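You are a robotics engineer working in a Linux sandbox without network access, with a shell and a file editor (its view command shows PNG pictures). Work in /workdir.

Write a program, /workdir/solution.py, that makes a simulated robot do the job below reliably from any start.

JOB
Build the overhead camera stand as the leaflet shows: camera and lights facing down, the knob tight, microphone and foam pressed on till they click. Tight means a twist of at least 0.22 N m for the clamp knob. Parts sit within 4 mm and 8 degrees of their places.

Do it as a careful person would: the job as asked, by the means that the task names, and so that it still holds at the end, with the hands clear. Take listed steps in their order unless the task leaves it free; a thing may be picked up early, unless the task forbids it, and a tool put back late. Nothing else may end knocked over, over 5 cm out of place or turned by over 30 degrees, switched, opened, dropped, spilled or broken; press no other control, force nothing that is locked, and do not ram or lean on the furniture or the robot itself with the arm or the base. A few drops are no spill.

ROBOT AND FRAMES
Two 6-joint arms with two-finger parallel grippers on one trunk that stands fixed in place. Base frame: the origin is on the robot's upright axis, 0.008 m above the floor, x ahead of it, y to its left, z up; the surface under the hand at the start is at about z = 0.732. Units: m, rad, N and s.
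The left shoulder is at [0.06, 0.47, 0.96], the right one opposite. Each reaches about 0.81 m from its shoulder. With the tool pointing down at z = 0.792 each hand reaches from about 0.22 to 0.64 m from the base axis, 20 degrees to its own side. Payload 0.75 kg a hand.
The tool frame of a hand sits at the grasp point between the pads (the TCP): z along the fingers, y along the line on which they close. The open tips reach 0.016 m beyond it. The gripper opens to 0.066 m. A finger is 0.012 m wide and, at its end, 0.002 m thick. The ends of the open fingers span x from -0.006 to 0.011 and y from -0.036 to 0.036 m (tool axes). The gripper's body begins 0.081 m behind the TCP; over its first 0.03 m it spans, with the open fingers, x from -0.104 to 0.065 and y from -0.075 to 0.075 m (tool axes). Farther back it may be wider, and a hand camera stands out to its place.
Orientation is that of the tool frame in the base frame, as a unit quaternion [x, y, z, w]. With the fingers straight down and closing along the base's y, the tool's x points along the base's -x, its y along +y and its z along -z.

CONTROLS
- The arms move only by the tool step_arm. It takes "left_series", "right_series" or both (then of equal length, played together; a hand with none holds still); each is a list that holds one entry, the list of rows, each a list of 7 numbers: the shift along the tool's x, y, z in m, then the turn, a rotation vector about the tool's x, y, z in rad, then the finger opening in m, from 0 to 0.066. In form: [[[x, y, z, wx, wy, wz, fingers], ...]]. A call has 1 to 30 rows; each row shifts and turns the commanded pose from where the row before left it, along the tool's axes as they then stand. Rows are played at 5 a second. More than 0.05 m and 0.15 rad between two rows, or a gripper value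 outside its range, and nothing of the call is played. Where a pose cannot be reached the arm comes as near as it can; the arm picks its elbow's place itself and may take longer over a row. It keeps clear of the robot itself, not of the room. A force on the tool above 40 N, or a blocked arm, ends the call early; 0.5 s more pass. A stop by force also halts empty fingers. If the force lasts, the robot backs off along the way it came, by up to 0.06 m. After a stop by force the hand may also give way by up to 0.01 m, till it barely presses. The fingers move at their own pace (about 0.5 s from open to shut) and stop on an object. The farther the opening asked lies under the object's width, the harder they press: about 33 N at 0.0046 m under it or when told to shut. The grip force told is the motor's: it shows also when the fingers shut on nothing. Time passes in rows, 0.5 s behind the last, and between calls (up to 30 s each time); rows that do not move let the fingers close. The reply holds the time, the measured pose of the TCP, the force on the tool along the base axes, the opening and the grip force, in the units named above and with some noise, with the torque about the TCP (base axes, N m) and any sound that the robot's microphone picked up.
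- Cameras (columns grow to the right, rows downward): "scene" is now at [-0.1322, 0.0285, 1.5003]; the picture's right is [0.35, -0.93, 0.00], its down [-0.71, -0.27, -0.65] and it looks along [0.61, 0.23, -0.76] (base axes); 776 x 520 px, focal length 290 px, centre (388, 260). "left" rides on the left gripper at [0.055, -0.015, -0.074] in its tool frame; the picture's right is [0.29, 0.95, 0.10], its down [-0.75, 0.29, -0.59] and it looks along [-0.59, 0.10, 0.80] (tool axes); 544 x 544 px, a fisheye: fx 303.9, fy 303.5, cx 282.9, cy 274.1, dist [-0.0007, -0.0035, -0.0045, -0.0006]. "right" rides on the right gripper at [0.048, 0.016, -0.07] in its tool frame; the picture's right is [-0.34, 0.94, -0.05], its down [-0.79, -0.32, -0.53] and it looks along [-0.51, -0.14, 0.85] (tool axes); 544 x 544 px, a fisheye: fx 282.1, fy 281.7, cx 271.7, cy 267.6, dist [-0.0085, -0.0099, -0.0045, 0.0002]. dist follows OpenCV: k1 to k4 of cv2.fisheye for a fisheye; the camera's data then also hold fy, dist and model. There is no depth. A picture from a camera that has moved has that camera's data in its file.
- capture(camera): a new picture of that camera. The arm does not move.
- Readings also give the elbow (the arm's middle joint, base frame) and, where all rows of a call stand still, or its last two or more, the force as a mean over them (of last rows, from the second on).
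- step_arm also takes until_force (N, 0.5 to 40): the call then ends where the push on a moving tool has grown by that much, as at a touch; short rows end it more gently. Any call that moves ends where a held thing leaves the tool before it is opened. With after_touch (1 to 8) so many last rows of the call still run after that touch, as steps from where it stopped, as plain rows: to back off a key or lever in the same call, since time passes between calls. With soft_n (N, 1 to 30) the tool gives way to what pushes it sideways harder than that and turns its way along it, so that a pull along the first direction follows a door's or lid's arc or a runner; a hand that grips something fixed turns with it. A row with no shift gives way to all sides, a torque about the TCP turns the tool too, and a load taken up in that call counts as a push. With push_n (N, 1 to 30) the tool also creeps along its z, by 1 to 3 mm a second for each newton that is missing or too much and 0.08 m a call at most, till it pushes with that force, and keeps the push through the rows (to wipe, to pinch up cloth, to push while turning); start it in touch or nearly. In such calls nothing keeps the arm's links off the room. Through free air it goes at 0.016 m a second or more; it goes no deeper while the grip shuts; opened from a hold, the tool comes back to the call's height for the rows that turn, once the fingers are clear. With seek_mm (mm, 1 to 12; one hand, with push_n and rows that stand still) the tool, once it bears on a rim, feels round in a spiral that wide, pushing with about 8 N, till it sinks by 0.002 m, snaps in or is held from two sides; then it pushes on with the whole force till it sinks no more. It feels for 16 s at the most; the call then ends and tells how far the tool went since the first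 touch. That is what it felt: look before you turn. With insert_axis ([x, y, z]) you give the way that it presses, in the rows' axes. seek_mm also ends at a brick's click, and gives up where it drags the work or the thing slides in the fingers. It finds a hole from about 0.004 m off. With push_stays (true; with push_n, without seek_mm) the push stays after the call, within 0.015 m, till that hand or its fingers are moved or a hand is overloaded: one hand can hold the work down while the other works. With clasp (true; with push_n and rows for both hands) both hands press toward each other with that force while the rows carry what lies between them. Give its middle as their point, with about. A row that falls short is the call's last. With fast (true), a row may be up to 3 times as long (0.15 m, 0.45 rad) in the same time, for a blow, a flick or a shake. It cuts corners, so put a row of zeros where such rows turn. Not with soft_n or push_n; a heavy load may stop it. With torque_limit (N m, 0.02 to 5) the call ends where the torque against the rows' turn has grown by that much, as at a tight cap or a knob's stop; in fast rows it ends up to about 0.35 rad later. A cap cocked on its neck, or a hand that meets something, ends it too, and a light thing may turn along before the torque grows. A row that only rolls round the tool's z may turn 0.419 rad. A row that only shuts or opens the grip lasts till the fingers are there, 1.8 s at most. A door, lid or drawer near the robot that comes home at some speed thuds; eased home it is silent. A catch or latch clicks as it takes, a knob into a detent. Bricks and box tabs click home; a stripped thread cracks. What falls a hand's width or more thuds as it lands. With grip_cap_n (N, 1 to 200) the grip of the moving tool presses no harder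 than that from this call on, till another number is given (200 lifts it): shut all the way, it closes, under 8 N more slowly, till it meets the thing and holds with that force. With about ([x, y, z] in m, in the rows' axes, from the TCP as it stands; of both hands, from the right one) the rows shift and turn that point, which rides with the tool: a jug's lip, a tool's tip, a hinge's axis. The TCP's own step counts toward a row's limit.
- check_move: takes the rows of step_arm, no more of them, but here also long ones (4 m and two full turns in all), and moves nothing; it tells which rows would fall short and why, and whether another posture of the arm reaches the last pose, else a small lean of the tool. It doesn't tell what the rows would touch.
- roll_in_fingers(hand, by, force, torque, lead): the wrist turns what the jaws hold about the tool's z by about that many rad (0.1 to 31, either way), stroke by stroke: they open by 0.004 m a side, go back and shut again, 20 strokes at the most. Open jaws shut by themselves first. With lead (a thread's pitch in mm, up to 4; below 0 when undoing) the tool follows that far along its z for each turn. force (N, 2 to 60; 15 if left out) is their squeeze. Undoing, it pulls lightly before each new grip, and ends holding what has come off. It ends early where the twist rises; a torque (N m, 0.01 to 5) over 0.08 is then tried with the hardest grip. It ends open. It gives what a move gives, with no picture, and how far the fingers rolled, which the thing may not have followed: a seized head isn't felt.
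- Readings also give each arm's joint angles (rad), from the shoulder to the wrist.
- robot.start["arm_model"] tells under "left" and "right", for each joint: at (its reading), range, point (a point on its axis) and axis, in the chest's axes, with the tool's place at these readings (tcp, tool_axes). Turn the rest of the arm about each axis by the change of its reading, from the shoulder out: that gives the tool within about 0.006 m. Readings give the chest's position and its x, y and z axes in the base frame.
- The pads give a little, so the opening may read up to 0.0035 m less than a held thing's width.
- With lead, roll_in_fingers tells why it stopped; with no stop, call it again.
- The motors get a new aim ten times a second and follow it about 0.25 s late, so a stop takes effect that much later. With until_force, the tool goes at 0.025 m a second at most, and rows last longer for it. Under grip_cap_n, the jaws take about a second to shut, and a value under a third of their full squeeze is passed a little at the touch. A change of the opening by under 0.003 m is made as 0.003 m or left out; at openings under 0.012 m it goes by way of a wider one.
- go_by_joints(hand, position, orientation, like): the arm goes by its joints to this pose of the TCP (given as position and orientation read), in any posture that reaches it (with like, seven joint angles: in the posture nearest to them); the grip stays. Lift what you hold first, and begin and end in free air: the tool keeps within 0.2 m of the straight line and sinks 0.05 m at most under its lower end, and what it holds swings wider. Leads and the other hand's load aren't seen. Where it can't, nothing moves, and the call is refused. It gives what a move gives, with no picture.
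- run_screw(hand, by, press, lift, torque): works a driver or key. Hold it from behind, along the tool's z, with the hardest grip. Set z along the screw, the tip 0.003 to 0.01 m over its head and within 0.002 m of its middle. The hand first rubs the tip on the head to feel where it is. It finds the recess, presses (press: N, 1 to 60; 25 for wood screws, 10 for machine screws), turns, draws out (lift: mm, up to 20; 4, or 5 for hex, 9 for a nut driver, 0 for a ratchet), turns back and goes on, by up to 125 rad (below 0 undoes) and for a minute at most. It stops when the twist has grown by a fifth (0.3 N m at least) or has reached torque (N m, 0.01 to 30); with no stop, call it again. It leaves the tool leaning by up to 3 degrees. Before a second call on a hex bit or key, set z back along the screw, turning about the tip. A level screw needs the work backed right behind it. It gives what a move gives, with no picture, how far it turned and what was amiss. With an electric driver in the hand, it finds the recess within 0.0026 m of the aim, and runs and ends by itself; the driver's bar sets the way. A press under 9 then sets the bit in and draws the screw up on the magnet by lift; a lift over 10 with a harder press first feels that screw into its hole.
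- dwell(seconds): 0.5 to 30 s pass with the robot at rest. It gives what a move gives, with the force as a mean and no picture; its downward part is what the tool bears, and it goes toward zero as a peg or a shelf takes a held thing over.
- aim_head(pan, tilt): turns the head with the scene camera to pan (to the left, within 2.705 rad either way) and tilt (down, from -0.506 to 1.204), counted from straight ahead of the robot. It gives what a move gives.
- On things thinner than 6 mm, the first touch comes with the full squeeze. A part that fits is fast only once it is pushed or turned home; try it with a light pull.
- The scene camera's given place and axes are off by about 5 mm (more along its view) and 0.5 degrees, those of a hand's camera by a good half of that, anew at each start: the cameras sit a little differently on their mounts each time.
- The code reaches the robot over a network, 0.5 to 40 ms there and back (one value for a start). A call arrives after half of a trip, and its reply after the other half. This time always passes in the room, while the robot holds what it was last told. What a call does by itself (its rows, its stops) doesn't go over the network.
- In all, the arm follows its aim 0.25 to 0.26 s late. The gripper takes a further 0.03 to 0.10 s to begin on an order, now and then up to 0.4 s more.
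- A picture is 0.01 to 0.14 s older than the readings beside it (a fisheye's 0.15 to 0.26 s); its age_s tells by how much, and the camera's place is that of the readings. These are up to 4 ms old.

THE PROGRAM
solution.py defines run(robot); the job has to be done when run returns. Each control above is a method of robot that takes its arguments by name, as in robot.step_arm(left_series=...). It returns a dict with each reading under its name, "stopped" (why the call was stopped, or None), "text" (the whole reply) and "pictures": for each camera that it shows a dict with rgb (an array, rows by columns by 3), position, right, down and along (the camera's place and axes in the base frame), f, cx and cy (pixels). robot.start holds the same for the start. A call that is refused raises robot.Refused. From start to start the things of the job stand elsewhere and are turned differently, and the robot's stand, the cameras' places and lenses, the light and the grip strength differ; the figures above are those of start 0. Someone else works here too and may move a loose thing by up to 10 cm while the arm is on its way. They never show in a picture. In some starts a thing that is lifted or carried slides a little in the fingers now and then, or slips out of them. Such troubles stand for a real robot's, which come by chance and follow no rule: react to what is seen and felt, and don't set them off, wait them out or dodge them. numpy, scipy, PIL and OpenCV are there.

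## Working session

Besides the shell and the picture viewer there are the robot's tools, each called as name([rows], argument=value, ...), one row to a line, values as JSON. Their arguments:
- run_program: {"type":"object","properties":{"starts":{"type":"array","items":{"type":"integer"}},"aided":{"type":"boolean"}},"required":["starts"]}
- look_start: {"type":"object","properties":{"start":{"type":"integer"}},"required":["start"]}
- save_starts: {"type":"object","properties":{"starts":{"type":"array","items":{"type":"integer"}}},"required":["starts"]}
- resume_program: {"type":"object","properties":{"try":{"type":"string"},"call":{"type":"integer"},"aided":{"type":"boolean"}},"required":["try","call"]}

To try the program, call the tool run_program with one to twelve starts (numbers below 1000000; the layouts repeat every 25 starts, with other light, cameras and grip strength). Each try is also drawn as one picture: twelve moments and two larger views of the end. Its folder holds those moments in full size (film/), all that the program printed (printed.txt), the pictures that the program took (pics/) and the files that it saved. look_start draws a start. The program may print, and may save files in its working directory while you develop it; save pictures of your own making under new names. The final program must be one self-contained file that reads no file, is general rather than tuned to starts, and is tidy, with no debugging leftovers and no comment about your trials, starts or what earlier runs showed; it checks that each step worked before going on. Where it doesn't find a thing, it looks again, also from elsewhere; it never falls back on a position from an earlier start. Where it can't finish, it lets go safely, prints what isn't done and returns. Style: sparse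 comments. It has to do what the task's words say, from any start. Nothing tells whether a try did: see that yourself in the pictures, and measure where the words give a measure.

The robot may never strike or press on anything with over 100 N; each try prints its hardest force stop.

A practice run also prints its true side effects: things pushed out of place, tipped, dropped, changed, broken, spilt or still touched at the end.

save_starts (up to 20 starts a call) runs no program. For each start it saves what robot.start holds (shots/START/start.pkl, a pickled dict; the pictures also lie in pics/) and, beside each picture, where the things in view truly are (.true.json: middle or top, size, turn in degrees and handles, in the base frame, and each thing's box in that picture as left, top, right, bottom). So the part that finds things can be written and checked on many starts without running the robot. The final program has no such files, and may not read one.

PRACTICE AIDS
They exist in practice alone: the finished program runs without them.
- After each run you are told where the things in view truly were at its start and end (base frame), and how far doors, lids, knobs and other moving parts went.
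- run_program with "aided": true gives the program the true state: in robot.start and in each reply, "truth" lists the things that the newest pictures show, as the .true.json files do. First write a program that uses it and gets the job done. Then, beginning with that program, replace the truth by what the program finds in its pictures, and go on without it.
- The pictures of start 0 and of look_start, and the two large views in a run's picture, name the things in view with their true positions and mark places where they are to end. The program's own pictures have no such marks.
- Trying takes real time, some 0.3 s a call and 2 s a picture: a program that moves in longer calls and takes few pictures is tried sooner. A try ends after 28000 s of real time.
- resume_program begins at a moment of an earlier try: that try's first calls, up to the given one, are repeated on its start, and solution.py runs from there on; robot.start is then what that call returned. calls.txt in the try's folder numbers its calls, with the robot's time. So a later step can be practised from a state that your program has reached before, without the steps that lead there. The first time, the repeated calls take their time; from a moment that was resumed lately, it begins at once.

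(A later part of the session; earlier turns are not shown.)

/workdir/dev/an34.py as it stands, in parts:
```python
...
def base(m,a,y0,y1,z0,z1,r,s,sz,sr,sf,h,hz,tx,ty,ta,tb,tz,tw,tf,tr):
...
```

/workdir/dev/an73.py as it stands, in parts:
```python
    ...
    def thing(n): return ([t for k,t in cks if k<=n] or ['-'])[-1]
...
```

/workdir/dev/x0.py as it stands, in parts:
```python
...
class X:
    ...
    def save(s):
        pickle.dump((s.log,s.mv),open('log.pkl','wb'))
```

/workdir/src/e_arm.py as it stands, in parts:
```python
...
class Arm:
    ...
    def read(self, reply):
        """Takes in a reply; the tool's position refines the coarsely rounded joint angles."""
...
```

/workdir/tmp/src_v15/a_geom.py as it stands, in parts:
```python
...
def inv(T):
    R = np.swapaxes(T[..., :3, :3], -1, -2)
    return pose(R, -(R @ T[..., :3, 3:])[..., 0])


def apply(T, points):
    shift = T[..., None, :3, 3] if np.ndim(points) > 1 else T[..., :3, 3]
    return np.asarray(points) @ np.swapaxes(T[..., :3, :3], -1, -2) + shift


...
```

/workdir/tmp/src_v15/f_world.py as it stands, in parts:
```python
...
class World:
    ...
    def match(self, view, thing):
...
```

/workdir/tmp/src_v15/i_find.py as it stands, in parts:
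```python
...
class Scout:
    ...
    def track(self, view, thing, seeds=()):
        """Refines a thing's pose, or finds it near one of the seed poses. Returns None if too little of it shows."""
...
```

```bash
cd /workdir && cat src/i_find.py | sed -n 1,260p
```

```text
# ---------------------------------------------------------------- finding things

CELL, ABOVE_TABLE = 0.003, 0.018
CHART = np.stack(np.meshgrid(np.arange(0.17, 0.9, CELL), np.arange(-0.72, 0.72, CELL), 0), -1)[:, :, 0]


def chart_of(world, view, floors=()):
    """The view's colours as seen from above, without the known things; the last layer is what isn't bare table."""
    P = apply(inv(view.pose), CHART.reshape(-1, 3) + (world.table_height + ABOVE_TABLE) * Z).reshape(CHART.shape)
    uv = view.project(P)
    seen = view.inside(uv) & (P[..., 2] > 0)
    chart = np.dstack([view.sample(uv, tint.copy(), cv2.INTER_LINEAR) * seen for tint in np.moveaxis(view.tints, 2, 0)[:-1]])
    world.obscure(view, None)
    view.blockers += placed(floors, inv(view.pose))
    covered = np.zeros(seen.shape, np.uint8)
    covered[::2, ::2] = cv2.dilate(chart.max(2), np.ones((3, 3)))[::2, ::2] > 0.15
    covered[covered > 0] = np.concatenate([hidden(view.blockers, np.zeros(3), some, 1.5 * MM)
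                                           for some in np.array_split(P[covered > 0], 30)])
    chart *= 1 - cv2.dilate(covered, np.ones((3, 3)))[..., None]
    return np.dstack([chart, chart.sum(2).clip(0, 1) + 0.6 * ~seen]).astype(np.float32)


def hints(world, chart, thing, most=3):
    """Places where the chart has a patch of the thing's colours and size, the likeliest first."""
    shape, R = thing.shape, thing.rests[0]
    layers = [chart[..., colour].copy() for colour in thing.kind.colours]
    half = int(shape.radius / CELL) + 5
    best = np.zeros(chart.shape[:2], np.float32)
    for S in spins(24 if shape.radius > 0.05 else 3):
        figure = np.zeros((2 * half + 1,) * 2, np.float32)
        for piece in shape.corners:
            outline = ((piece - shape.middle) @ (S[:2, :3] @ R).T / CELL + half).round().astype(np.int32)
            cv2.fillConvexPoly(figure, cv2.convexHull(outline), 1)
        rim = cv2.dilate(figure, np.ones((11, 11))) - cv2.dilate(figure, np.ones((5, 5)))
        shares = np.array([cv2.filter2D(layer, -1, figure / figure.sum()) for layer in layers])
        around = cv2.filter2D(0.7 * sum(layers) + 0.8 * chart[..., -1], -1, rim / rim.sum())
        best = np.maximum(best, np.minimum(shares.sum(0), 0.2 + 4 * shares.min(0)) - around)
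    found = []
    while len(found) < most and best.max() > 0.12:
        row, column = divmod(best.argmax(), best.shape[1])
        found.append((best.max(), CHART[row, column] + (world.table_height + ABOVE_TABLE) * Z))
        cv2.circle(best, (int(column), int(row)), half - 3, 0, -1)
    return found


def lying(thing, point):
    """The ways in which a thing may lie around a point."""
    count = 60 if thing.shape.radius > 0.05 else 24
    for R in thing.rests:
        alike = (thing.kind.sides or count) if abs(R[2, 2]) > 0.999 else 1
        yield from thing.around(point, spins(count)[:count // alike, :3, :3] @ R)


def search(world, view, thing, seeds, reach, doubt=doubt_of(6 * MM, 0.2)):
    """The best match near any of the seed poses, which may be off to the side by reach. The first wins a near tie."""
    world.obscure(view, thing)
    shape, seeds, up = thing.shape, inv(view.pose) @ np.array(list(seeds)), view.pose[2, :3]
    pixel = norm(apply(seeds[0], shape.middle)) / view.focal[0]
    blur = 2 if shape.radius > 45 * pixel and reach > 0.01 and view.lens is not None else 1
    A = adjoint(pose(p=shape.middle))
    large = shape.radius > 0.05 and thing.kind.seat and reach > 0.015
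    schedules = ((4, 3, 2), (9, 6, 3, 2), (25, 15, 15, 9, 6, 3, 2))[:3 if large else 2]

    def slide(M):
        match = view.slide(shape, M, int(min(reach / pixel, 100)), blur)
        before, after = apply(M, shape.middle), apply(match.M, shape.middle)
        if unit(after) @ up < -0.45:
            match.M = moved(match.M, after * (before @ up / (after @ up) - 1))
        return match

    def refine(starts):
        matches = [view.fit(shape, M, M, A @ doubt @ A.T, reaches) for M in starts for reaches in schedules]
        for match in matches:
            match.score *= min(1, 1.8 * match.count / (1 + len(shape.seen_from(inv(match.M)[:3, 3]))))
        return max(matches, key=lambda match: match.merit * (1.06 if match in matches[:2] else 1))

    slid = sorted(map(slide, seeds), key=lambda match: -match.score)
    by_face = {tuple((up @ match.M[:3, :3]).round()): match for match in slid[::-1] if match.score > 0.5 * slid[0].score}
    best = refine([seeds[0]] + [match.M for match in dict.fromkeys([*slid[:5], *by_face.values()])])
    if 0.25 < best.score < 0.7 and doubt[3, 3] > 0.01:
        middle = apply(best.M, shape.middle)
        nearer = [moved(best.M, -share * middle) for share in (0.05, 0.1, 0.15, 0.2) if large]
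        best = refine([best.M] + [turned(best.M, rot(0.4 * axis), middle) for axis in spins(6)[:, :3, 0]] + nearer)
    return refine([best.M, thing.lookalike(best.M)]) if large else best


LEVEL = doubt_of([0.015, 0.015, 0.02], [0.002, 0.002, 0.1])
FLAT = doubt_of([2 * MM, 2 * MM, 0.2 * MM], [3e-4, 3e-4, 0.005])
PLAIN_FIRST = ("yoke", "boom", "battery", "weight", "foam", "camera", "post", "first light", "second light",
               "microphone", "spacer", "knob", "washer")


class Scout:
    """Moves the cameras about, finds the things and keeps track of them."""

    def __init__(self, robot):
        self.arms = [Arm(robot, "left", 1), Arm(robot, "right", -1)]
        self.things = {name: Thing(name, kind) for name, kind in KIT.items()}
        self.board, self.leaflet, self.base = (self.things[name] for name in ("board", "leaflet", "base"))
        self.parts = [self.things[name] for name in PLAIN_FIRST]
        self.world = World(robot, self.arms, list(self.things.values()))
        self.board_places = self.board_votes = None

    def other(self, arm):
        return self.arms[arm is self.arms[0]]

    def stand(self):
        return [thing for thing in self.world.things if thing.known and thing.rides_on(self.base)]

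    def carrier(self, thing):
        return self.things[thing.kind.seat[0]]

    def seat(self, thing):
        return self.carrier(thing).pose @ pose(p=np.array(thing.kind.seat[1:]) * self.world.scale * MM)

    def go(self, arm, q, spread=True, again=True):
        """Travels to a posture, in a second go if the arm merely fell short on the way."""
        route = Route(Space(self.world, arm), q)
        try:
            arm.travel(route.stops()[1:], 0.3 if route.cramped else 0.8 if arm.held else 1)
        except Trouble as trouble:
            if again and str(trouble).endswith("out of reach"):
                return self.go(arm, q, spread, again=False)
            raise
        if spread and not arm.held and arm.opening < WIDEST and route.space.around_hand(arm.pose, WIDEST) > 4 * MM:
            arm.set_fingers(WIDEST)

    def park(self, *arms):
        for arm in arms:
            if abs(arm.q - arm.home).max() > 0.1:
                self.go(arm, arm.home)

    def position(self, arm, point, distance, **how):
        """Brings a hand's camera to where it sees a point."""
        q = next(Space(self.world, arm).lookouts(point, distance, **how), None)
        if q is None:
            raise Trouble(f"the {arm.name} hand can't look there")
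        self.go(arm, q)

    def look(self, point, distance, arms=None, **how):
        """A picture of a point by the nearest hand that can see it."""
        for arm in arms or sorted(self.arms, key=lambda arm: (bool(arm.held), -arm.side * point[1])):
            with contextlib.suppress(Trouble):
                if not self.other(arm).held:
                    self.park(self.other(arm))
                self.position(arm, point, distance, **how)
                return self.world.capture(arm)
        raise Trouble("no hand can look there")

    def track(self, view, thing, seeds=()):
        """Refines a thing's pose, or finds it near one of the seed poses. Returns None if too little of it shows."""
        if thing.squashed:
            return None
        match = self.world.match(view, thing)
        good = match.count >= 10 and match.score > 0.42 and match.surprise < 60
        log_match(self.world, view, thing, match, "track", good)
        if len(seeds) and not (good and match.score > 0.64):
            rival = search(self.world, view, thing, [*seeds] + [thing.lookalike(thing.pose)] * (thing.kind.sides == 2), 0.015)
            margin = 1.17 + 0.6 * norm(np.cross(rival.M[:3, 2], match.M[:3, 2]))
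            better = rival.merit > margin * match.merit and rival.score * rival.count > match.score * match.count
            log_match(self.world, view, thing, rival, "rival", rival.score > 0.52 and (better or not good))
            if rival.score > 0.52 and (better or not good):
                self.adopt(view, thing, rival, thing.parent)
                return True
        if good:
            self.world.absorb(view, thing, match)
        return bool(good) if good or match.count > 0.6 * len(thing.shape.seen_from(inv(match.M)[:3, 3])) else None

    def adopt(self, view, thing, match, parent=None, doubt=doubt_of(0.01, 0.2)):
        match.M[:3, 3] *= self.world.scale / self.world.drawn_scale
        self.world.put(thing, view.pose @ match.M, doubt, parent)
        self.world.absorb(view, thing, match)

    def supported(self, thing, T):
        """Whether a part in this pose would lie on the table or on the stand, rather than in the air or inside it."""
        points = apply(T, thing.shape.edges[:, :3])
        foot = points[:, 2].min() - self.world.table_height
        depths = depth_in([s for each in self.stand() if each is not thing for s in each.solids], points)
        return -0.012 < foot < 0.04 or depths.max() > -5 * MM and (depths > 2 * MM).mean() < 0.1

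    def recognise(self, view, thing, point, reach, seeds=(), least=0.55):
        """Tries to find the thing lying near a point."""
        world, doubt = self.world, LEVEL if thing is self.base else doubt_of(6 * MM, 0.2)
        match = search(world, view, thing, [*seeds, *lying(thing, point)], reach, doubt)
        T = view.pose @ match.M
        rivals = [other for other in self.parts if other.known and other is not thing
                  and norm(other.middle - apply(T, thing.shape.middle)) < 0.016]
        good = match.score > least and (thing is self.base or self.supported(thing, T) and all(
            other.parent is None and other.kind.draw is not thing.kind.draw and other.score < match.score for other in rivals))
        log_match(self.world, view, thing, match, "recognise foot %.0f" % ((apply(T, thing.shape.points)[:, 2].min() - world.table_height) / MM), good)
        if good:
            thing.score = match.score
            self.adopt(view, thing, match, doubt=doubt)
            for other in rivals if thing is not self.base else ():
                world.forget(other)
        return good

    def spot_base(self, view, least=0.55):
        """Tries to find the base anywhere in a view."""
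        return any(self.recognise(view, self.base, point + 0.025 * Z, 0.03, least=least)
                   for _, point in hints(self.world, chart_of(self.world, view), self.base, 5))

    def disputed(self, view, thing):
        """Whether a fresh search in this view has the thing lying another way."""
        rival = search(self.world, view, thing, [thing.pose, *lying(thing, thing.middle)], 0.016)
        log_match(self.world, view, thing, rival, "dispute %.2f" % norm(gap(thing.pose, thing.nearest(view.pose @ rival.M))[3:]), True)
        return rival.score > 0.47 and norm(gap(thing.pose, thing.nearest(view.pose @ rival.M))[3:]) > 0.4

    def scan(self, view, leave_out=None):
        """Takes in what a view shows, and returns leads to the missing things: strength, place and thing."""
        world, eye, leads = self.world, view.pose[:3, 3], []
        if view.camera in self.arms:
            self.survey(view)
            for thing in [self.base, *self.parts]:
                loose = thing.known and thing.parent is None and thing is not leave_out
                if loose and norm(thing.middle - eye) < 0.27 + 1.5 * thing.shape.radius:
                    world.loosen(thing, doubt_of([0.5 * MM, 0.5 * MM, 0.1 * MM], [3e-4, 3e-4, 0.003]))
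                    lost = self.track(view, thing) is False
                    if lost and thing is self.base:
                        self.spot_base(view)
                    elif lost:
                        world.forget(thing)
        missing = [thing for thing in self.parts if thing.local is None]
        chart = chart_of(world, view, self.base.solids) if missing else None
        for thing in missing:
            for strength, point in hints(world, chart, thing):
                strength *= self.credit(eye, point)
                if strength > 0.3 and not thing.known and norm(point - eye) < 0.3 + 2 * thing.shape.radius:
                    self.recognise(view, thing, point, 0.02, least=0.5 if thing.shape.radius > 0.05 else 0.55)
                leads.append((strength, point, thing))
        return leads

    def credit(self, eye, point):
        """How likely a patch of colour is a missing part rather than the leaflet or the room."""
        on_leaflet = hidden(self.leaflet.solids, eye, point[None], 0.025)[0]
        return (0.4 if on_leaflet else 1) * (0.4 if depth_in(self.board.solids, point[None])[0] < -0.09 else 1)

    def find(self, wanted):
        """Follows up the head's and the hands' leads, and combs the table, till the wanted things are known."""
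        if all(thing.known for thing in wanted):
            return True
        with contextlib.suppress(Trouble):
            self.park(*self.arms)
        leads = self.scan(self.world.capture(self.world.head))
        for thing in wanted:
            leads += [(0.7, point, thing) for point in thing.trail[-2:]]
            if thing.tried and self.carrier(thing) in self.stand():
                leads.append((0.38, apply(self.seat(thing), thing.shape.middle + 0.015 * Z), thing))
        for strength, floor, xs, ys in ((0.42, self.board, (-0.27, 0, 0.27), (0.02,)),
                                        (0.34, self.base, (-0.05, 0.05), (-0.11, -0.04)),
                                        (0.3, self.board, (-0.4, -0.14, 0.14, 0.4), (-0.13, 0.16))):
            leads += [(strength, apply(floor.pose, (x, y, 0.02 if floor is self.base else 0.01)), None) for x in xs for y in ys]
        visited = [self.base.middle + Z]
        while len(visited) < 36 and (missing := [thing for thing in wanted if not thing.known]):
            leads = [(strength, point, thing) for strength, point, thing in leads if thing in [None, *missing]
                     and strength > 0.1 and norm(point - visited, axis=1).min() > 0.04]
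            if not leads:
                break
```

```bash
cd /workdir && ls runs/067_start276 | head -20; f=$(ls runs/067_start276/*.txt | grep -v -e calls -e printed | head -1); echo $f; grep -nE "1332|1373|1560|TROUBLE|Trouble" $f | cut -c1-160 | tail -30; n=$(grep -nE "1332" $f | grep -m1 second | cut -d: -f1); sed -n "${n},+60p" $f | cut -c1-170; grep -n "second light" $f | tail -45 | cut -c1-150; sed -n 260,300p src/i_find.py
```

```text
calls.txt
ck
dbg
film
film.png
log.txt
pics
printed.txt
rec.pkl
solution.py
runs/067_start276/log.txt
1221:1332     see 852 r base track ok 0.73 n689 s0 [0.4 0.4 0.5 0.2 -0.5 -0.5]
1222:1332     see 853 r post track ok 0.55 n66 s0 [0.4 0.0 0.5 1.2 0.9 6.0]
1223:1332     see 854 r yoke track ok 0.67 n195 s1 [0.3 0.1 0.1 0.3 3.0 -7.4]
1224:1332     see 855 r spacer track ok 0.86 n39 s1 [0.2 0.3 0.2 -0.5 -1.2 -12.3]
1225:1332     see 856 r boom track ok 0.71 n189 s2 [0.8 0.6 0.3 -4.8 2.5 3.2]
1226:1332     see 857 r battery track ok 0.76 n70 s1 [-0.1 0.2 0.5 -0.7 -0.5 -1.3]
1227:1332     see 858 r weight track ok 0.85 n98 s1 [0.1 -0.2 0.2 -0.4 -2.7 -0.1]
1228:1332     see 859 r camera track BAD 0.42 n181 s2 [0.5 0.3 0.3 6.7 -3.1 0.6]
1229:1332     see 860 r first light track ok 0.72 n108 s1 [-0.1 -0.0 0.7 2.8 -0.4 -2.1]
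1230:1332   misfit first light 0.6 -0.0 0.1
1231:1332   misfit first light 0.6 -0.0 0.1
1232:1332 ===== second light t 2029 cpu 218
1257:1373 ===== second light t 2102 cpu 231
1439:1560     see 979 r base track ok 0.89 n248 s0 [0.0 0.2 0.4 0.5 0.0 1.6]
1440:1560     see 980 r yoke track ok 0.64 n117 s1 [0.1 -0.3 0.1 -2.1 1.9 1.2]
1441:1560     see 981 r boom track ok 0.69 n87 s0 [0.1 -0.0 -0.0 1.3 0.3 -3.9]
1442:1560     see 982 r camera track ok 0.86 n68 s1 [-0.0 0.0 0.2 -0.5 -1.1 8.5]
1443:1560     see 983 r second light track BAD 0.07 n108 s1 [-0.1 0.4 -0.3 13.4 -16.4 0.0]
1444:1560     see 984 r second light rival BAD 0.10 n126 s0 [5.6 6.1 -1.7 102.7 96.5 4.6]
1445:1560 ===== second light t 2414 cpu 292
1332 ===== second light t 2029 cpu 218
1339     board [0.553 0.038 0.757] -97.83
1339     see 861 l base track ok 0.73 n506 s2 [0.5 -1.0 -0.7 -1.3 -1.4 -1.6]
1339     see 862 l second light recognise foot 6 ok 0.86 n123 s0 [-0.9 -0.1 -0.1 -5.9 -2.7 0.1]
1343     board [0.554 0.036 0.757] -97.41
1343     see 863 l base track ok 0.78 n143 s0 [-0.1 -0.1 -0.3 -0.8 -0.6 -0.3]
1343     see 864 l second light track ok 0.74 n142 s1 [0.4 0.1 -0.1 -0.9 7.3 -0.3]
1343     see 865 l second light dispute 0.10 ok 0.73 n142 s0 [-0.2 0.0 0.3 0.7 1.6 103.3]
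1343   misfit second light 214.7 -149.5 0.9
1343 plan second light ((left [0.528 0.198 0.755] lean 38 w 38 1.4) (left [0.485 0.096 0.768] lean 38 w 38 1.7) (right [0.485 0.096 0.768] lean 52 w 38 12) (right [0.576 
1348     see 866 l second light track ok 0.85 n119 s0 [0.1 0.2 0.0 2.4 -2.7 0.0]
1351     see 867 l second light track ok 0.85 n84 s0 [-0.2 0.3 0.0 -0.7 -2.7 0.0]
1356    l at part [1.1 -0.0 0.6 -2.5 -6.7 2.7] F [1.6 -1.0 -1.8] w 52.1 
1357    l closed 37.59 F [2.1 -1.0 0.1] w 35.3 
1360     see 868 l second light track ok 0.94 n74 s0 [-0.4 0.0 0.4 2.6 -2.1 -0.0]
1360    in hand vs plan [-0.4 1.1 -1.4 4.6 -2.2 0.8]
1360 plan second light ((left [0.485 0.096 0.768] lean 38 w 38 1.7) (right [0.485 0.096 0.768] lean 52 w 38 12) (right [0.576 -0.009 0.907] lean 52 w 38 4.6))
1364     see 869 l second light track ok 0.92 n74 s0 [0.1 -0.0 -0.1 2.1 -6.0 -0.0]
1364     board [0.555 0.036 0.757] -97.73
1364     see 870 l base track ok 0.83 n467 s1 [-0.5 0.2 -0.4 -0.7 -0.4 -0.2]
1366    l h 13.9 [1.2 -0.2 -0.3 0.2 -0.5 -2.7] F [0.9 -0.9 1.3] w 35.3 
1367    l h 6.2 [0.4 -0.3 -0.5 -1.6 -0.9 -3.4] F [-5.1 2.7 1.4] w 35.3 
1368    l h -1.3 [-0.4 -0.3 -0.7 -3.3 2.3 -4.8] F [-5.2 3.8 1.3] w 35.3 
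1369    l h -3.3 [0.3 0.7 -2.4 5.0 2.4 3.2] F [-4.5 3.5 2.3] w 35.3 
1370    l h -5.3 [-0.3 1.0 -4.3 4.8 2.1 1.4] F [-5.6 3.4 4.1] w 35.3 
1373 ===== second light t 2102 cpu 231
1378     board [0.554 0.035 0.757] -97.64
1378     see 871 l base track ok 0.79 n520 s1 [-0.3 -0.3 -0.0 0.1 -1.3 1.7]
1378     see 872 l second light recognise foot 15 ok 0.63 n120 s0 [2.2 -1.0 -2.1 -49.8 -21.2 -32.4]
1382     board [0.553 0.037 0.757] -98.01
1382     see 873 l base track ok 0.79 n664 s0 [-0.0 0.0 -0.2 -1.2 -0.4 0.9]
1382     see 874 l second light track BAD 0.40 n142 s4 [-0.4 0.7 1.6 5.4 44.4 -0.2]
1382     board [0.553 0.037 0.757] -97.98
1382     see 875 l base track ok 0.74 n717 s0 [0.0 0.0 0.0 -0.4 -0.0 0.1]
1386 lead [0.487 0.093 0.769] ((0.7 second light))
1390     board [0.554 0.036 0.757] -97.62
1390     see 876 l base track ok 0.71 n582 s0 [-0.3 -0.0 0.3 0.0 -0.3 0.9]
1390     see 877 l second light recognise foot 18 BAD 0.50 n126 s0 
1390 lead [0.528 0.199 0.769] ((0.7 second light))
1394     board [0.549 0.037 0.757] -97.46
1394     see 878 l base track ok 0.76 n609 s1 [0.5 -0.3 -0.2 -0.0 -1.4 -0.6]
1394     see 879 l second light recognise foot -1 BAD 0.09 n140 s0 
1394 lead [0.410 0.477 0.767] ((0.57 second light))
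1398     board [0.551 0.039 0.757] -97.18
1398     see 880 l second light recognise foot 6 BAD 0.24 n147 s0 
1398 lead [0.610 0.302 0.767] ((0.42 None))
1402     board [0.550 0.039 0.757] -97.56
1402     see 881 l base track ok 0.79 n43 s2 [0.0 -1.2 -1.0 -2.0 -0.5 0.4]
1402     see 882 l second light recognise foot -3 BAD 0.21 n154 s0 
1402     see 883 l second light recognise foot -4 BAD 0.13 n166 s0 
1402 lead [0.573 0.034 0.767] ((0.42 None))
1406     board [0.551 0.036 0.757] -97.2
1406     see 884 l base track ok 0.79 n650 s1 [0.1 0.6 0.2 -1.4 0.2 -1.9]
1406     see 885 l second light recognise foot -0 BAD 0.52 n60 s0 
1406     see 886 l second light recognise foot 6 BAD 0.41 n108 s0 
1406 lead [0.608 0.405 0.767] ((0.64 second light))
1410     board [0.551 0.038 0.757] -97.36
1410     see 887 l second light recognise foot -4 BAD 0.25 n110 s0 
1410 lead [0.353 0.369 0.767] ((0.39 second light))
1414     board [0.550 0.038 0.757] -97.29
1414     see 888 l second light recognise foot -0 BAD 0.42 n109 s0 
1508:1632 lead [0.590 -0.150 0.768] ((0.42 second light))
1511:1638     see 1018 r second light recognise foot 10 BAD 0.19 n181 s0 
1515:1642     see 1020 r second light recognise foot -0 BAD 0.47 n71 s0 
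1516:1642     see 1021 r second light recognise foot 9 BAD 0.39 n136 s0 
1520:1648     see 1023 l second light recognise foot -1 BAD 0.31 n66 s0 
1521:1648     see 1024 l second light recognise foot 11 BAD 0.52 n84 s0 
1522:1648 lead [0.404 0.366 0.768] ((0.38 second light))
1524:1652     see 1025 l second light recognise foot 7 BAD 0.28 n110 s0 
1527:1656     see 1026 l second light recognise foot 1 BAD 0.13 n163 s0 
1531:1660     see 1028 l second light recognise foot 1 BAD 0.37 n89 s0 
1532:1660 lead [0.449 0.120 0.768] ((0.27 second light))
1535:1664     see 1030 l second light recognise foot 14 BAD 0.43 n118 s0 
1536:1664 lead [0.512 0.507 0.768] ((0.56 second light))
1538:1668     see 1031 l second light recognise foot -2 BAD 0.13 n110 s0 
1542:1672     see 1033 l second light recognise foot -2 BAD 0.14 n107 s0 
1543:1672 lead [0.614 0.069 0.768] ((0.34 second light))
1546:1676     see 1035 l second light recognise foot -1 BAD 0.36 n135 s0 
1547:1676 lead [0.566 0.099 0.768] ((0.3 second light))
1550:1680     see 1037 l second light recognise foot 2 BAD 0.31 n113 s0 
1554:1684     see 1039 l second light recognise foot 0 BAD 0.47 n50 s0 
1555:1684     see 1040 l second light recognise foot 2 BAD 0.20 n161 s0 
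1560:1690     see 1043 r second light recognise foot 2 BAD 0.44 n78 s0 
1565:1694     see 1046 r second light recognise foot -1 BAD 0.23 n143 s0 
1566:1694 lead [0.707 -0.432 0.768] ((0.31 second light))
1570:1698     see 1049 r second light recognise foot 2 BAD 0.05 n31 s0 
1571:1698 lead [0.620 -0.426 0.768] ((0.28 second light))
1575:1702     see 1052 r second light recognise foot -1 BAD 0.03 n13 s0 
1578:1706     see 1053 r second light recognise foot -3 BAD 0.22 n183 s0 
1579:1706     see 1054 r second light recognise foot -4 BAD 0.43 n32 s0 
1580:1706 lead [0.512 -0.099 0.768] ((0.47 second light))
1583:1710     see 1056 r second light recognise foot -3 BAD 0.31 n149 s0 
1584:1710 lead [0.416 -0.219 0.768] ((0.33 second light))
1587:1714     see 1058 r second light recognise foot 0 BAD 0.24 n148 s0 
1588:1714     see 1059 r second light recognise foot -4 BAD 0.20 n147 s0 
1589:1714     see 1060 r second light recognise foot -0 BAD 0.03 n13 s0 
1590:1714 lead [0.299 -0.120 0.768] ((0.31 second light))
1593:1718     see 1062 r second light recognise foot 3 BAD 0.29 n154 s0 
1603:1724     see 1072 l second light track BAD 0.16 n89 s6 [2.3 2.9 -2.6 -11.7 -28.3 -0.3]
1604:1724     see 1073 l second light rival BAD 0.16 n93 s0 [21.1 -1.7 11.5 -54.0 -34.1 -6.5]
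1609:1730     see 1078 r second light track BAD 0.08 n108 s0 [-1.0 -0.6 0.2 -8.3 0.9 0.0]
1610:1730     see 1079 r second light rival BAD 0.14 n124 s0 [-0.7 27.9 -1.7 105.4 50.8 17.1]
1620:1736     see 1089 l second light track BAD 0.14 n109 s6 [3.1 2.9 -0.0 -3.0 33.6 0.1]
1621:1736     see 1090 l second light rival BAD 0.16 n84 s0 [5.4 -0.1 9.7 55.8 75.3 -94.5]
1626:1742     see 1095 r second light track BAD 0.09 n112 s8 [4.5 0.5 -3.1 12.5 8.3 0.4]
1627:1742     see 1096 r second light rival BAD 0.13 n123 s0 [9.0 4.9 -2.2 66.6 -107.8 -58.7]
                break
            points = np.array([lead[1] for lead in leads])
            taken = [s for thing in self.parts if thing.known for s in thing.solids] + self.world.room
            worth = np.where(depth_in(taken, points - 4 * MM * Z) > -6 * MM, 0.2, 1) * [lead[0] for lead in leads]
            visited.append(points[np.argmax(worth - 0.3 * norm((points - visited[-1])[:, :2], axis=1))])
            log("lead", visited[-1], [(round(float(l[0]), 2), l[2] and l[2].name) for l in leads if (l[1] == visited[-1]).all()])
            try:
                view = self.look(visited[-1], 0.23, elevation=65 * DEG)
            except Trouble:
                continue
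            leads += self.scan(view)
            for thing in missing if len(missing) < 3 else ():
                if not thing.known:
                    self.recognise(view, thing, visited[-1], 0.06, least=0.62)
        return all(thing.known for thing in wanted)

    def calibrate(self, arm):
        """Learns the errors of an arm and its camera from the fingers and from three views of the base."""
        world, base = self.world, self.base
        world.sight_fingers(world.capture(arm))
        outward, good = heading(base.middle - arm.shoulder[:3, 3]), 0
        for distance, elevation, side in 2 * ((0.28, 55, 0), (0.2, 40, 0.6), (0.22, 70, -0.8), (0.3, 45, -0.4)):
            view = self.look(base.middle, distance, [arm], elevation=elevation * DEG, bearing=outward + side)
            good += self.track(view, base) or self.recognise(view, base, base.middle, 0.11, [base.pose])
            if good == 3:
                return view.balance(view.spots(base.shape, inv(view.pose) @ base.pose)[0])
        raise Trouble(f"the {arm.name} camera doesn't show the base")

    def prepare(self):
        world, base = self.world, self.base
        for arm in self.arms:
            arm.resync()
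            arm.travel([arm.home])
        for pan, tilt in ((0, 0.9), (0.2, 0.8), (-0.2, 1.0)):
            view = world.aim_head(pan, tilt)
            view.balance(view.project(apply(inv(view.pose), [(0.1, y, 0.74) for y in np.linspace(-0.3, 0.3, 25)])))
            if self.spot_base(view, 0.48):
                break
        else:
            raise Trouble("can't find the base")
        world.put(base, base.pose, LEVEL)
```

```bash
cd /workdir && ls runs/067_start276/dbg | grep -E "87[0-9]" ; python3 - <<'E'
import glob
from PIL import Image
fs=[sorted(glob.glob(f'runs/067_start276/dbg/*{n}*'))[0] for n in (866,872,874,877) if glob.glob(f'runs/067_start276/dbg/*{n}*')]
ims=[Image.open(f).convert('RGB') for f in fs]
print(fs,[i.size for i in ims])
ims=[i.resize((int(i.width*380/i.height),380)) for i in ims]
W=max(ims[0].width+ims[1].width, ims[2].width+ims[3].width)
o=Image.new('RGB',(W,760))
o.paste(ims[0],(0,0));o.paste(ims[1],(ims[0].width,0));o.paste(ims[2],(0,380));o.paste(ims[3],(ims[2].width,380))
o.save('tmp/a.png')
E
grep -n "def stops" -A32 src/j_build.py; grep -n "def examine" -A32 src/*.py; grep -n "def around" -A12 src/f_world.py; grep -n "light" src/c_parts.py; grep -n "plan second light" runs/067_start301/log.txt | cut -c1-260
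```

```text
0870.jpg
0871.jpg
0872.jpg
0873.jpg
0874.jpg
0875.jpg
0876.jpg
0877.jpg
0878.jpg
0879.jpg
['runs/067_start276/dbg/0866.jpg', 'runs/067_start276/dbg/0872.jpg', 'runs/067_start276/dbg/0874.jpg', 'runs/067_start276/dbg/0877.jpg'] [(400, 400), (400, 400), (400, 400), (400, 400)]
32:    def stops(self, thing, rests):
33-        """Free places on the base and the board where a part can be put down and gripped anew."""
34-        space, places = Space(self.world, self.arms[0], [thing], alone=True), []
35-        on_base = np.array([(x, y, 12) for x in (-60, 0, 60) for y in (-75, -120)]) * self.world.scale * MM
36-        on_board = [(x, y, 0) for x in np.arange(-0.3, 0.31, 0.02) for y in np.linspace(-0.115, 0.115, 11)]
37-        spots = np.vstack([apply(self.base.pose, on_base), apply(self.board.pose, on_board)])
38-        spots = spots[space.clearance(spots[:, None] + 0.025 * Z, 0) > 0.022]
39-        costs = 3.1 - 12 * sum(space.clearance(spots[:, None] + height * Z, 0) for height in (0.06, 0.15, 0.22))
40-        costs += 4 * norm(spots[:, :2] - [0.4, 0], axis=1) + ramp(apply(inv(self.board.pose), spots)[:, 1], -0.03, -0.13)
41-        out_of_reach = np.max([norm((spots - arm.shoulder[:3, 3])[:, :2], axis=1) - 0.6 for arm in self.arms], 0).clip(0)
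42-        corners = load_balls(thing, np.eye(4))[:, :3]
43-        for R in rests:
44-            count = 1 if abs(R[2, 2]) > 0.99 and not thing.kind.sides else 9
45-            for T in thing.around(np.zeros(3), spins(count)[:, :3, :3] @ R):
46-                T = moved(T, spots - apply(T, thing.shape.points)[:, 2].min() * Z)
47-                outline = apply(T, corners[::1 + len(corners) // 60])
48-                outline[..., 2] = spots[:, 2:] + 0.012
49-                free = np.where(space.clearance(outline, 0) > 0.0105, costs, np.inf)
50-                chosen = {*spread_out(spots, free, *((4, 0.12) if count > 1 else (30, 0.055))),
51-                          *spread_out(spots, free + 40 * out_of_reach, 3, 0.055)}
52-                places += [Place(thing, T[i], cost=costs[i]) for i in chosen]
53-        return places
54-
55-    def plan(self, thing):
56-        """The stances that bring a part from where it is to its seat, if there are any."""
57-        def uprightness(R):
58-            return (R @ thing.twins[:, :3, :3])[:, 2, 2].max()
59-
60-        rests, stops = sorted(thing.rests, key=lambda R: -round(uprightness(R), 1)), []
61-        rests = rests[:1] + [R for R in rests[1:] if uprightness(R) > -0.5 and uprightness(thing.pose[:3, :3]) < 0.8]
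62-        for rough, enough in ((False, 12), (False, 30), (True, np.inf)):
63-            planner = Planner(self.world, thing, self.goals(thing), stops, self.engaged(thing), rough)
64-            if planner.solve() < enough:
src/j_build.py:70:    def examine(self, thing):
src/j_build.py-71-        """Makes sure from close by how a loose part lies, and looks for it again if it is gone."""
src/j_build.py-72-        distance = 0.14 + 0.7 * thing.shape.radius
src/j_build.py-73-        for count, (elevation, side) in enumerate(((65, 0.7), (45, -0.7), (75, -0.7), (50, 0.7))):
src/j_build.py-74-            if not self.find([thing]):
src/j_build.py-75-                break
src/j_build.py-76-            view = self.look(thing.middle, distance, elevation=elevation * DEG)
src/j_build.py-77-            self.scan(view, thing)
src/j_build.py-78-            if self.recognise(view, thing, thing.middle, 0.025, [thing.pose], 0.47):
src/j_build.py-79-                bearing = heading(thing.middle - view.pose[:3, 3]) + side
src/j_build.py-80-                view = self.look(thing.middle, distance, elevation=(110 - elevation) * DEG, bearing=bearing)
src/j_build.py-81-                self.scan(view, thing)
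src/j_build.py-82-                if self.track(view, thing) is not False and (count == 3 or not self.disputed(view, thing)):
src/j_build.py-83-                    self.correct_leaflet(thing)
src/j_build.py-84-                    return True
src/j_build.py-85-            self.world.forget(thing)
src/j_build.py-86-            self.scan(view)
src/j_build.py-87-        return False
src/j_build.py-88-
src/j_build.py-89-    def approach(self, stance, T):
src/j_build.py-90-        self.park(self.other(stance.arm))
src/j_build.py-91-        self.go(stance.arm, stance.arm.joints(T, stance.q), spread=False)
src/j_build.py-92-
src/j_build.py-93-    def grip(self, thing, stance):
src/j_build.py-94-        world, arm, grasp = self.world, stance.arm, stance.grasp
src/j_build.py-95-
src/j_build.py-96-        def aim(back):
src/j_build.py-97-            return thing.pose @ thing.twins[stance.twin] @ grasp.T @ pose(p=-back * Z)
src/j_build.py-98-
src/j_build.py-99-        thing.tried.append(grasp.T)
src/j_build.py-100-        thing.clicked = False
src/j_build.py-101-        arm.set_fingers(stance.opening)
src/j_build.py-102-        self.approach(stance, aim(2.2 * stance.hover))
65:    def around(self, point, R):
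66-        """The pose with this rotation that has the part's middle at the point."""
67-        return pose(R, point - R @ self.shape.middle)
68-
69-    def rides_on(self, other):
70-        return self is other or self.parent is other or isinstance(self.parent, Thing) and self.parent.rides_on(other)
71-
72-
73-def doubt_of(shift, spin):
74-    return np.diag(np.r_[np.broadcast_to(shift, 3), np.broadcast_to(spin, 3)] ** 2)
75-
76-
77-def slab(x, y, z):
238:    "first light": Kind(draw_puck, "dark", ("yoke", 80, -75, -2.2), 9.5, 0, PUCK_GRIPS),
239:    "second light": Kind(draw_puck, "dark", ("yoke", -80, -75, -2.2), 9.5, 0, PUCK_GRIPS),
1188:1338 plan second light ((left [0.490 0.259 0.755] lean 52 w 38 3.9) (left [0.456 -0.133 0.757] lean 52 w 38 5.9) (right [0.456 -0.133 0.757] lean 45 w 38 2) (right [0.575 -0.006 0.908] lean 45 w 38 4.6))
1195:1354 plan second light ((left [0.460 0.062 0.768] lean 53 w 38 7.2) (right [0.460 0.062 0.768] lean 52 w 38 7.1) (right [0.575 -0.006 0.908] lean 52 w 38 4.4))
1212:1376 plan second light ((right [0.464 0.059 0.768] lean 50 w 38 8.9) (right [0.575 -0.006 0.908] lean 52 w 38 4.4))
1219:1393 plan second light ((right [0.575 -0.006 0.908] lean 52 w 38 4.8))
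```

View /workdir/tmp/a.png

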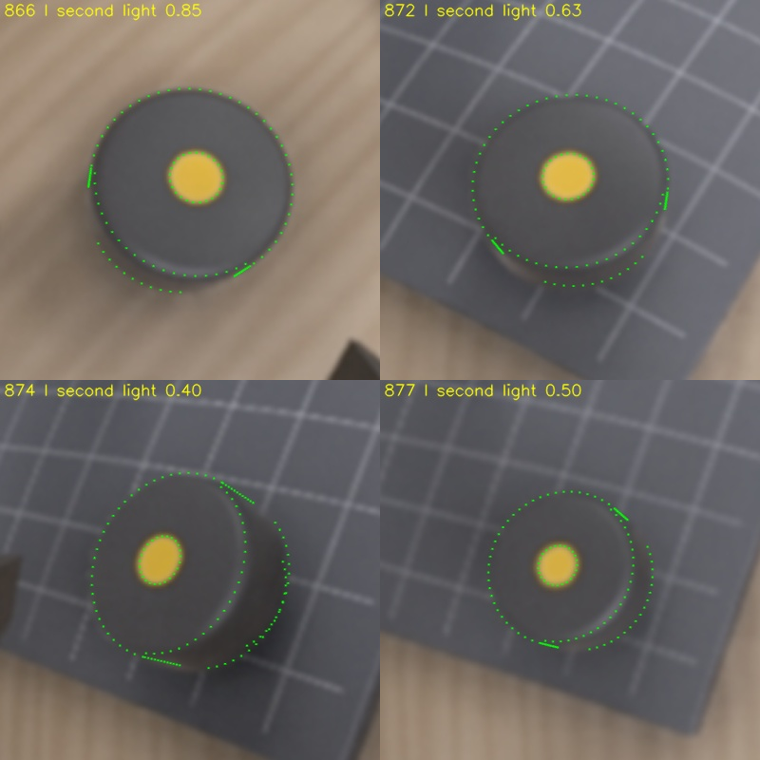

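```bash
cd /workdir && grep -n "Kind(" src/c_parts.py | cut -c1-110; grep -n "class Kind" -A22 src/c_parts.py; grep -n "def log_checkpoint" -A18 dev/*.py | cut -c1-160; ls runs/067_start276/ck | tail -8; ls -t dev tmp/*.py | head -30; for r in 059 061 062 067; do echo $r; for d in runs/${r}_*; do echo -n "$(basename $d | cut -c10-) $(date -r $d/solution.py +%H:%M)-$(date -r $d/film.png +%H:%M); "; done; echo; done; grep -l "ck/" dev/*.py tmp/*.py | tail -5
```

```text
219:    "board": Kind(draw_board, "", pitch=5, floors=12),
220:    "leaflet": Kind(draw_leaflet, "pale", pitch=7),
221:    "base": Kind(draw_base, "dark", grips=[((0, 0, 54), axis, 37.6, 6) for axis in (X, Y)], pitch=3, floor
222:    "post": Kind(draw_post, "pale", ("base", 0, 0, 12), 55.5, 4,
225:    "yoke": Kind(draw_yoke, "red", ("post", 0, 0, 150.2), 72.8, 1,
227:    "spacer": Kind(draw_spacer, "dark", ("post", 0, 0, 172.3), 50.7, 4, [((0, 0, 7), Y, 28, 2), ((0, 0, 11
229:    "boom": Kind(draw_boom, "blue", ("post", 0, 0, 186.4), 36.6, 1,
231:    "washer": Kind(draw_washer, "pale", ("post", 0, 0, 208.4), 14.6, 0,
233:    "knob": Kind(draw_knob, "dark", ("post", 0, 0, 211.4), 11.6, 6,
235:    "battery": Kind(draw_battery, "green", ("base", 62, 0, 13.8), 5.2, 2,
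238:    "first light": Kind(draw_puck, "dark", ("yoke", 80, -75, -2.2), 9.5, 0, PUCK_GRIPS),
239:    "second light": Kind(draw_puck, "dark", ("yoke", -80, -75, -2.2), 9.5, 0, PUCK_GRIPS),
240:    "weight": Kind(draw_weight, "yellow", ("boom", 0, 56, 8), 24, 0, [((0, 0, 9), Y, 38, 3), ((0, 0, 13), 
242:    "camera": Kind(draw_camera, "pale dark", ("boom", 0, -100, 1), 6.8, 1,
244:    "microphone": Kind(draw_microphone, "pale dark", ("boom", 0, -48, 8), 10, 0,
247:    "foam": Kind(draw_foam, "orange", ("microphone", 0, 0, 26.7), 12.3, 0, [((0, 0, 12), Y, 24, 5), ((0, 0
192:class Kind:
193-    """What a part looks like, where it goes and how it may be held.
194-
195-    seat: the part that carries it and its place there; rise: how far above that it first meets its seat,
196-    of which lead is a loose fit; drop: how far above its seat it has to be let go; clicks: it is a push fit;
197-    sides: turns about z that leave it the same (0: round); flips: it fits either way up;
198-    floors: how many of its solids are too flat to hide anything; soft: it squashes in the grip;
199-    grips: middle, closing axis and width of each pinch, with how far the fingertips reach past the middle
200-    and, if need be, beside it;
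201-    shoulders: pinches that can't slide down when the part is pressed; tips: it may be set in one edge first;
202-    shunned: a side of the seat from which the hand had better not bring it in.
203-    """
204-
205-    def __init__(self, draw, colours, seat=None, rise=0, sides=1, grips=(), flips=False, pitch=1.5,
206-                 lead=0, drop=0, clicks=False, floors=0, soft=False, shoulders=(), tips=False, shunned=(0, 0, 0)):
207-        self.draw, self.seat, self.sides, self.grips, self.pitch = draw, seat, sides, grips, pitch
208-        self.heights, self.clicks, self.floors = np.array([rise, rise - lead, drop]) * MM, clicks, floors
209-        self.colours = [COLOURS.index(colour) for colour in colours.split()]
210-        self.keyed, self.soft, self.shoulders, self.tips = sides in (1, 2, 4), soft, shoulders, tips
211-        self.shunned, self.twins = shunned, spins(sides or 24)
212-        if flips:
213-            self.twins = np.concatenate([self.twins, self.twins @ turn(0, np.pi)])
214-
dev/an72.py:3:def log_checkpoint(*a): print(a[1])
dev/an72.py-4-for st in (21,0):
dev/an72.py-5-    b=truth_builder(st);w=b.world
dev/an72.py-6-    t=b.things['post'];w.put(t,b.seat(t),LEVEL,b.carrier(t))
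dev/an72.py-7-    b.examine=lambda t:True
dev/an72.py-8-    def grip(t,s):
dev/an72.py-9-        a=s.arm;a.q=s.q;a.width=s.grasp.width;a.grasp=s.grasp;w.put(t,t.pose,LEVEL,a);print('grip',a.name,s.cost,s.T[:3,3])
dev/an72.py-10-    def down(t,s): print('down',s.cost,s.T[:3,3]);w.put(t,s.T,LEVEL)
dev/an72.py-11-    b.grip=grip;b.lift=lambda *a:0;b.set_down=down
dev/an72.py-12-    t0=time.time();b.clear_front();print(time.time()-t0)
--
dev/dbg.py:60:def log_checkpoint(b, tag):
dev/dbg.py-61-    os.makedirs('ck', exist_ok=True); _P(open('ck/%d.pkl' % _clock[0], 'wb')).dump(b)
dev/dbg.py-62-    log('=====', tag, 't %.0f cpu %.0f' % (_clock[1], time.process_time()))
dev/dbg.py-63-def restore(path, robot):
dev/dbg.py-64-    class U(pickle.Unpickler):
dev/dbg.py-65-        def persistent_load(s, i): return robot if i == 'robot' else KIT[i[1:]] if i[0] == 'K' else globals()[i[1:]]
dev/dbg.py-66-    b = U(open(path, 'rb')).load(); b.world.redraw(); b.world.rest = None
dev/dbg.py-67-    for a in b.arms: a.signs = np.array([-a.side, 1, 1, -a.side, 1, -a.side])
dev/dbg.py-68-    for t in b.parts: t.__dict__.pop('rests', None)
dev/dbg.py-69-    if not hasattr(b.world, 'room'): b.world.board = b.board; b.world.room = [DECK]
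dev/dbg.py-70-    _clock[0] = int(os.path.basename(path)[:-4]); return b
237.pkl
319.pkl
407.pkl
446.pkl
517.pkl
581.pkl
637.pkl
71.pkl
tmp/final_v15.py
tmp/final_v14.py
tmp/final.py
tmp/e.py
tmp/e2.py
tmp/g_space_a.py
tmp/e1.py
tmp/t1.py
tmp/t3.py
tmp/t2.py
tmp/t.py
tmp/p.py

dev:
an87.py
main_b.py
an86.py
dbg.py
an85.py
an84.py
__pycache__
an76.py
an78.py
exp3.py
an77.py
an75.py
final.py
an74.py
an73.py
an72.py
059
198 -; 200 -; 201 -; 203 -; 204 -; 205 -; 207 -; 209 -; 210 -; 211 -; 212 -; 243 -; 
061
213 18:29-00:00; 214 18:30-00:00; 215 18:29-00:00; 216 18:29-00:00; 217 18:30-00:00; 219 18:30-00:00; 220 18:29-00:00; 221 18:29-00:00; 222 18:30-00:00; 223 18:29-00:00; 224 18:29-00:00; 227 18:29-00:00; 
062
206 19:23-00:00; 208 19:22-00:00; 225 19:24-00:00; 226 19:23-00:00; 228 19:24-00:00; 229 19:22-00:00; 230 19:24-00:00; 232 19:23-00:00; 234 19:24-00:00; 235 19:23-00:00; 236 19:22-00:00; 237 19:22-00:00; 
067
276 22:15-00:00; 301 22:15-00:00; 
dev/ck.py
dev/dbg.py
dev/exp1.py
dev/exp2.py
dev/x1.pydate: runs/059_start198/solution.py: No such file or directory
date: runs/059_start198/film.png: No such file or directory
date: runs/059_start200/solution.py: No such file or directory
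date: runs/059_start200/film.png: No such file or directory
date: runs/059_start201/solution.py: No such file or directory
date: runs/059_start201/film.png: No such file or directory
date: runs/059_start203/solution.py: No such file or directory
date: runs/059_start203/film.png: No such file or directory
date: runs/059_start204/solution.py: No such file or directory
date: runs/059_start204/film.png: No such file or directory
date: runs/059_start205/solution.py: No such file or directory
date: runs/059_start205/film.png: No such file or directory
date: runs/059_start207/solution.py: No such file or directory
date: runs/059_start207/film.png: No such file or directory
date: runs/059_start209/solution.py: No such file or directory
date: runs/059_start209/film.png: No such file or directory
date: runs/059_start210/solution.py: No such file or directory
date: runs/059_start210/film.png: No such file or directory
date: runs/059_start211/solution.py: No such file or directory
date: runs/059_start211/film.png: No such file or directory
date: runs/059_start212/solution.py: No such file or directory
date: runs/059_start212/film.png: No such file or directory
date: runs/059_start243/solution.py: No such file or directory
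date: runs/059_start243/film.png: No such file or directory
```

```bash
cd /workdir && for r in 061 062 064 067; do echo $r; for d in runs/${r}_*; do l=$(find $d -type f -printf '%T@ %TH:%TM\n' | sort -n | tail -1 | cut -d' ' -f2); c=$(stat -c %z $d/film.png 2>/dev/null | cut -c12-16); echo -n "$(basename $d | cut -c10-) $l/$c n$(wc -l < $d/calls.txt); "; done; echo; done; cat dev/ck.py; df -h /workdir | tail -1
python3 - <<'E'
import re
p='/workdir/src/j_build.py'; s=open(p).read()
old="""        out_of_reach = np.max("""
new="""        costs += [6 * self.blends_in(thing, spot) for spot in spots]
        out_of_reach = np.max("""
assert s.count(old)==1
open(p,'w').write(s.replace(old,new))
p='/workdir/src/i_find.py'; s=open(p).read()
old='''    def track(self, view, thing, seeds=()):
'''
new='''    def blends_in(self, thing, point):
        """Whether a part at this point lies on the base's plate and has its colour, so that its edges are faint."""
        plate, local = self.base.shape.corners[0], apply(inv(self.base.pose), point)
        on_plate = (local > plate.min(0)).all() and (local < plate.max(0) + 0.025 * Z).all()
        return on_plate and thing is not self.base and thing.kind.colours == self.base.kind.colours

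'''+old
assert s.count(old)==1
s=s.replace(old,new)
old="""        good = match.count >= 10 and match.score > 0.42 and match.surprise < 60
"""
new="""        least = 0.34 if self.blends_in(thing, thing.middle) else 0.42
        good = match.count >= 10 and match.score > least and match.surprise < 60
"""
assert s.count(old)==1
open(p,'w').write(s.replace(old,new))
E
grep -n "def middle" -B2 -A4 src/f_world.py; grep -n "def pose" -B1 -A6 src/f_world.py; grep -n "def forget" -A10 src/f_world.py; grep -n "forget(" src/*.py | cut -c1-120; grep -n "def match" -A8 src/f_world.py
```

```text
061
213 19:07/19:07 n1342; 214 19:10/19:10 n1379; 215 19:07/19:08 n1334; 216 19:03/19:03 n1168; 217 19:11/19:12 n1417; 219 19:12/19:13 n1477; 220 19:20/19:21 n1714; 221 19:04/19:04 n1238; 222 19:07/19:07 n1243; 223 19:09/19:09 n1365; 224 19:10/19:11 n1435; 227 19:10/19:11 n1397; 
062
206 20:29/20:30 n1678; 208 20:20/20:21 n1517; 225 20:12/20:13 n1258; 226 20:35/20:35 n1998; 228 20:28/20:29 n1658; 229 20:14/20:15 n1323; 230 20:21/20:22 n1491; 232 20:13/20:14 n1318; 234 20:26/20:27 n1602; 235 20:19/20:20 n1426; 236 20:18/20:19 n1477; 237 20:13/20:14 n1249; 
064
226 21:41/21:42 n2098; 251 21:48/21:49 n2222; 
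067
276 22:52/22:52 n1744; 301 22:50/22:50 n1614; 
exec(open('/workdir/dev/data.py').read())
sys.path.insert(0,'/workdir/dev');import replay
def ck(run,n):
    n=max(int(os.path.basename(f)[:-4]) for f in glob.glob('/workdir/runs/%s/ck/*.pkl'%run) if int(os.path.basename(f)[:-4])<=n)
    class U(pickle.Unpickler):
        def persistent_load(s,i): return None if i=='robot' else KIT[i[1:]] if i[0]=='K' else globals()[i[1:]]
    b=U(open('/workdir/runs/%s/ck/%d.pkl'%(run,n),'rb')).load();b.world.redraw();return b
@functools.lru_cache(4)
def rec(run): return replay.load('/workdir/runs/'+run)
def pic(b,run,n):
    R=rec(run);n=next(i for i in range(n,len(R)) if R[i][0]=='capture');c=R[n][1]['camera'];k=sum(isinstance(r,dict) and c in r['pictures'] for _,_,r in R[:n])
    f=sorted(glob.glob('/workdir/runs/%s/pics/*_%s.png'%(run,c)),key=lambda f:int(os.path.basename(f).split('_')[0]))[k];p=dict(R[n][2]['pictures'][c],rgb=cv2.imread(f)[...,::-1].copy())
    for a in b.arms:
        a.read(next(r for _,_,r in R[n::-1] if isinstance(r,dict) and a.name+'_joint angles' in r))
    class F:
        def capture(camera): return {'pictures':{c:p}}
        def dwell(seconds): return b.arms[0].reply
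    b.world.robot=F;v=b.world.capture(b.world.head if c=='scene' else b.arms[c=='right']);v.rgb=p['rgb'];return v
def overlay(b,v,things,size=500):
    im=cv2.resize((255*(v.rgb/255.)**.75).astype('u1'),None,fx=2,fy=2,interpolation=cv2.INTER_CUBIC)
    for t in things:
        if t.known:
            for u in v.edges(t.shape,b.world.expect(v,t)[0])[1]: cv2.circle(im,(int(u[0]*32+8),int(u[1]*32+8)),20,(0,255,0),-1,cv2.LINE_AA,4)
    return im
_ck=ck
def ck(run,n):
    b=_ck(run,n);b.world.rest=None
    for a in b.arms: a.signs=np.array([-a.side,1,1,-a.side,1,-a.side])
    return b
def mview(o):
    class C: q=None;white=o['white']
    rgb=cv2.imread(o['meta']['file'])[...,::-1].copy();v=View(dict(o['meta'],rgb=rgb),C);v.rgb=rgb;v.blockers=np.split(o['blockers'].astype(float),np.cumsum(o['sizes'])[:-1]);return v
def crop(v,uvs,size=370,pad=14):
    al=uvs[0];c=(al.min(0)+al.max(0))/2;r=np.ptp(al,axis=0).max()/2+pad;z=size/2/r
    im=cv2.warpAffine((255*(v.rgb/255.)**.7).astype('u1'),np.array([[z,0,size/2-z*c[0]],[0,z,size/2-z*c[1]]]),(size,size),flags=cv2.INTER_CUBIC)
    for uv,col in zip(uvs,((255,0,255),(0,255,255))):
        for u in (uv-c)*z+size/2: cv2.circle(im,(int(u[0]*16),int(u[1]*16)),12,col,-1,cv2.LINE_AA,4)
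    return im
def shape_of(name,scale,draw=None):
    m=Shape(scale,KIT[name].pitch);(draw or KIT[name].draw)(m);return m.finish()
def dumps(): return [dict(o,run=os.path.basename(f)[2:-4]) for f in sorted(glob.glob('/workdir/tmp/m_*.pkl')) for o in pickle.load(open(f,'rb'))]
_ck2=ck
def ck(run,n):
    b=_ck2(run,n)
    if not hasattr(b.world,'room'): b.world.board=b.board; b.world.room=[DECK]
    return b
/dev/vda        252G   10G   72G  13% /
18-
19-    @property
20:    def middle(self):
21-        return apply(self.pose, self.shape.middle)
22-
23-    @property
24-    def solids(self):
15-    @property
16:    def pose(self):
17-        return self.local if self.parent is None else self.parent.pose @ self.local
18-
19-    @property
20-    def middle(self):
21-        return apply(self.pose, self.shape.middle)
22-
124:    def forget(self, thing):
125-        if thing.known:
126-            thing.trail.append(np.r_[thing.middle[:2], self.table_height + 0.02])
127-        self.put(thing, None, doubt_of(0, 0))
128-
129-    def loosen(self, thing, doubt, pivot=None):
130-        A = adjoint(pose(p=thing.shape.middle if pivot is None else pivot))
131-        A[:, 5] *= thing.kind.sides > 0
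132-        self.add((thing, "local"), A @ doubt @ A.T)
133-
134-    def effect(self, owner, frame):
src/f_world.py:124:    def forget(self, thing):
src/i_find.py:204:                world.forget(other)
src/i_find.py:231:                        world.forget(thing)
src/j_build.py:86:            self.world.forget(thing)
src/j_build.py:205:                        self.world.forget(thing)
src/j_build.py:354:            self.world.forget(thing)
188:    def match(self, view, thing):
189-        M, _, S = self.expect(view, thing)
190-        e, _, normal = view.edges(thing.shape, M)
191-        if len(e) < 6:
192-            return Match(M)
193-        slopes = view.slopes(M, e[:, :3], normal)[1]
194-        spread = np.sqrt(np.percentile(((slopes @ S) * slopes).sum(1), 85))
195-        tries = [(M, (3, 2, 2))]
196-        if spread > 1:
```

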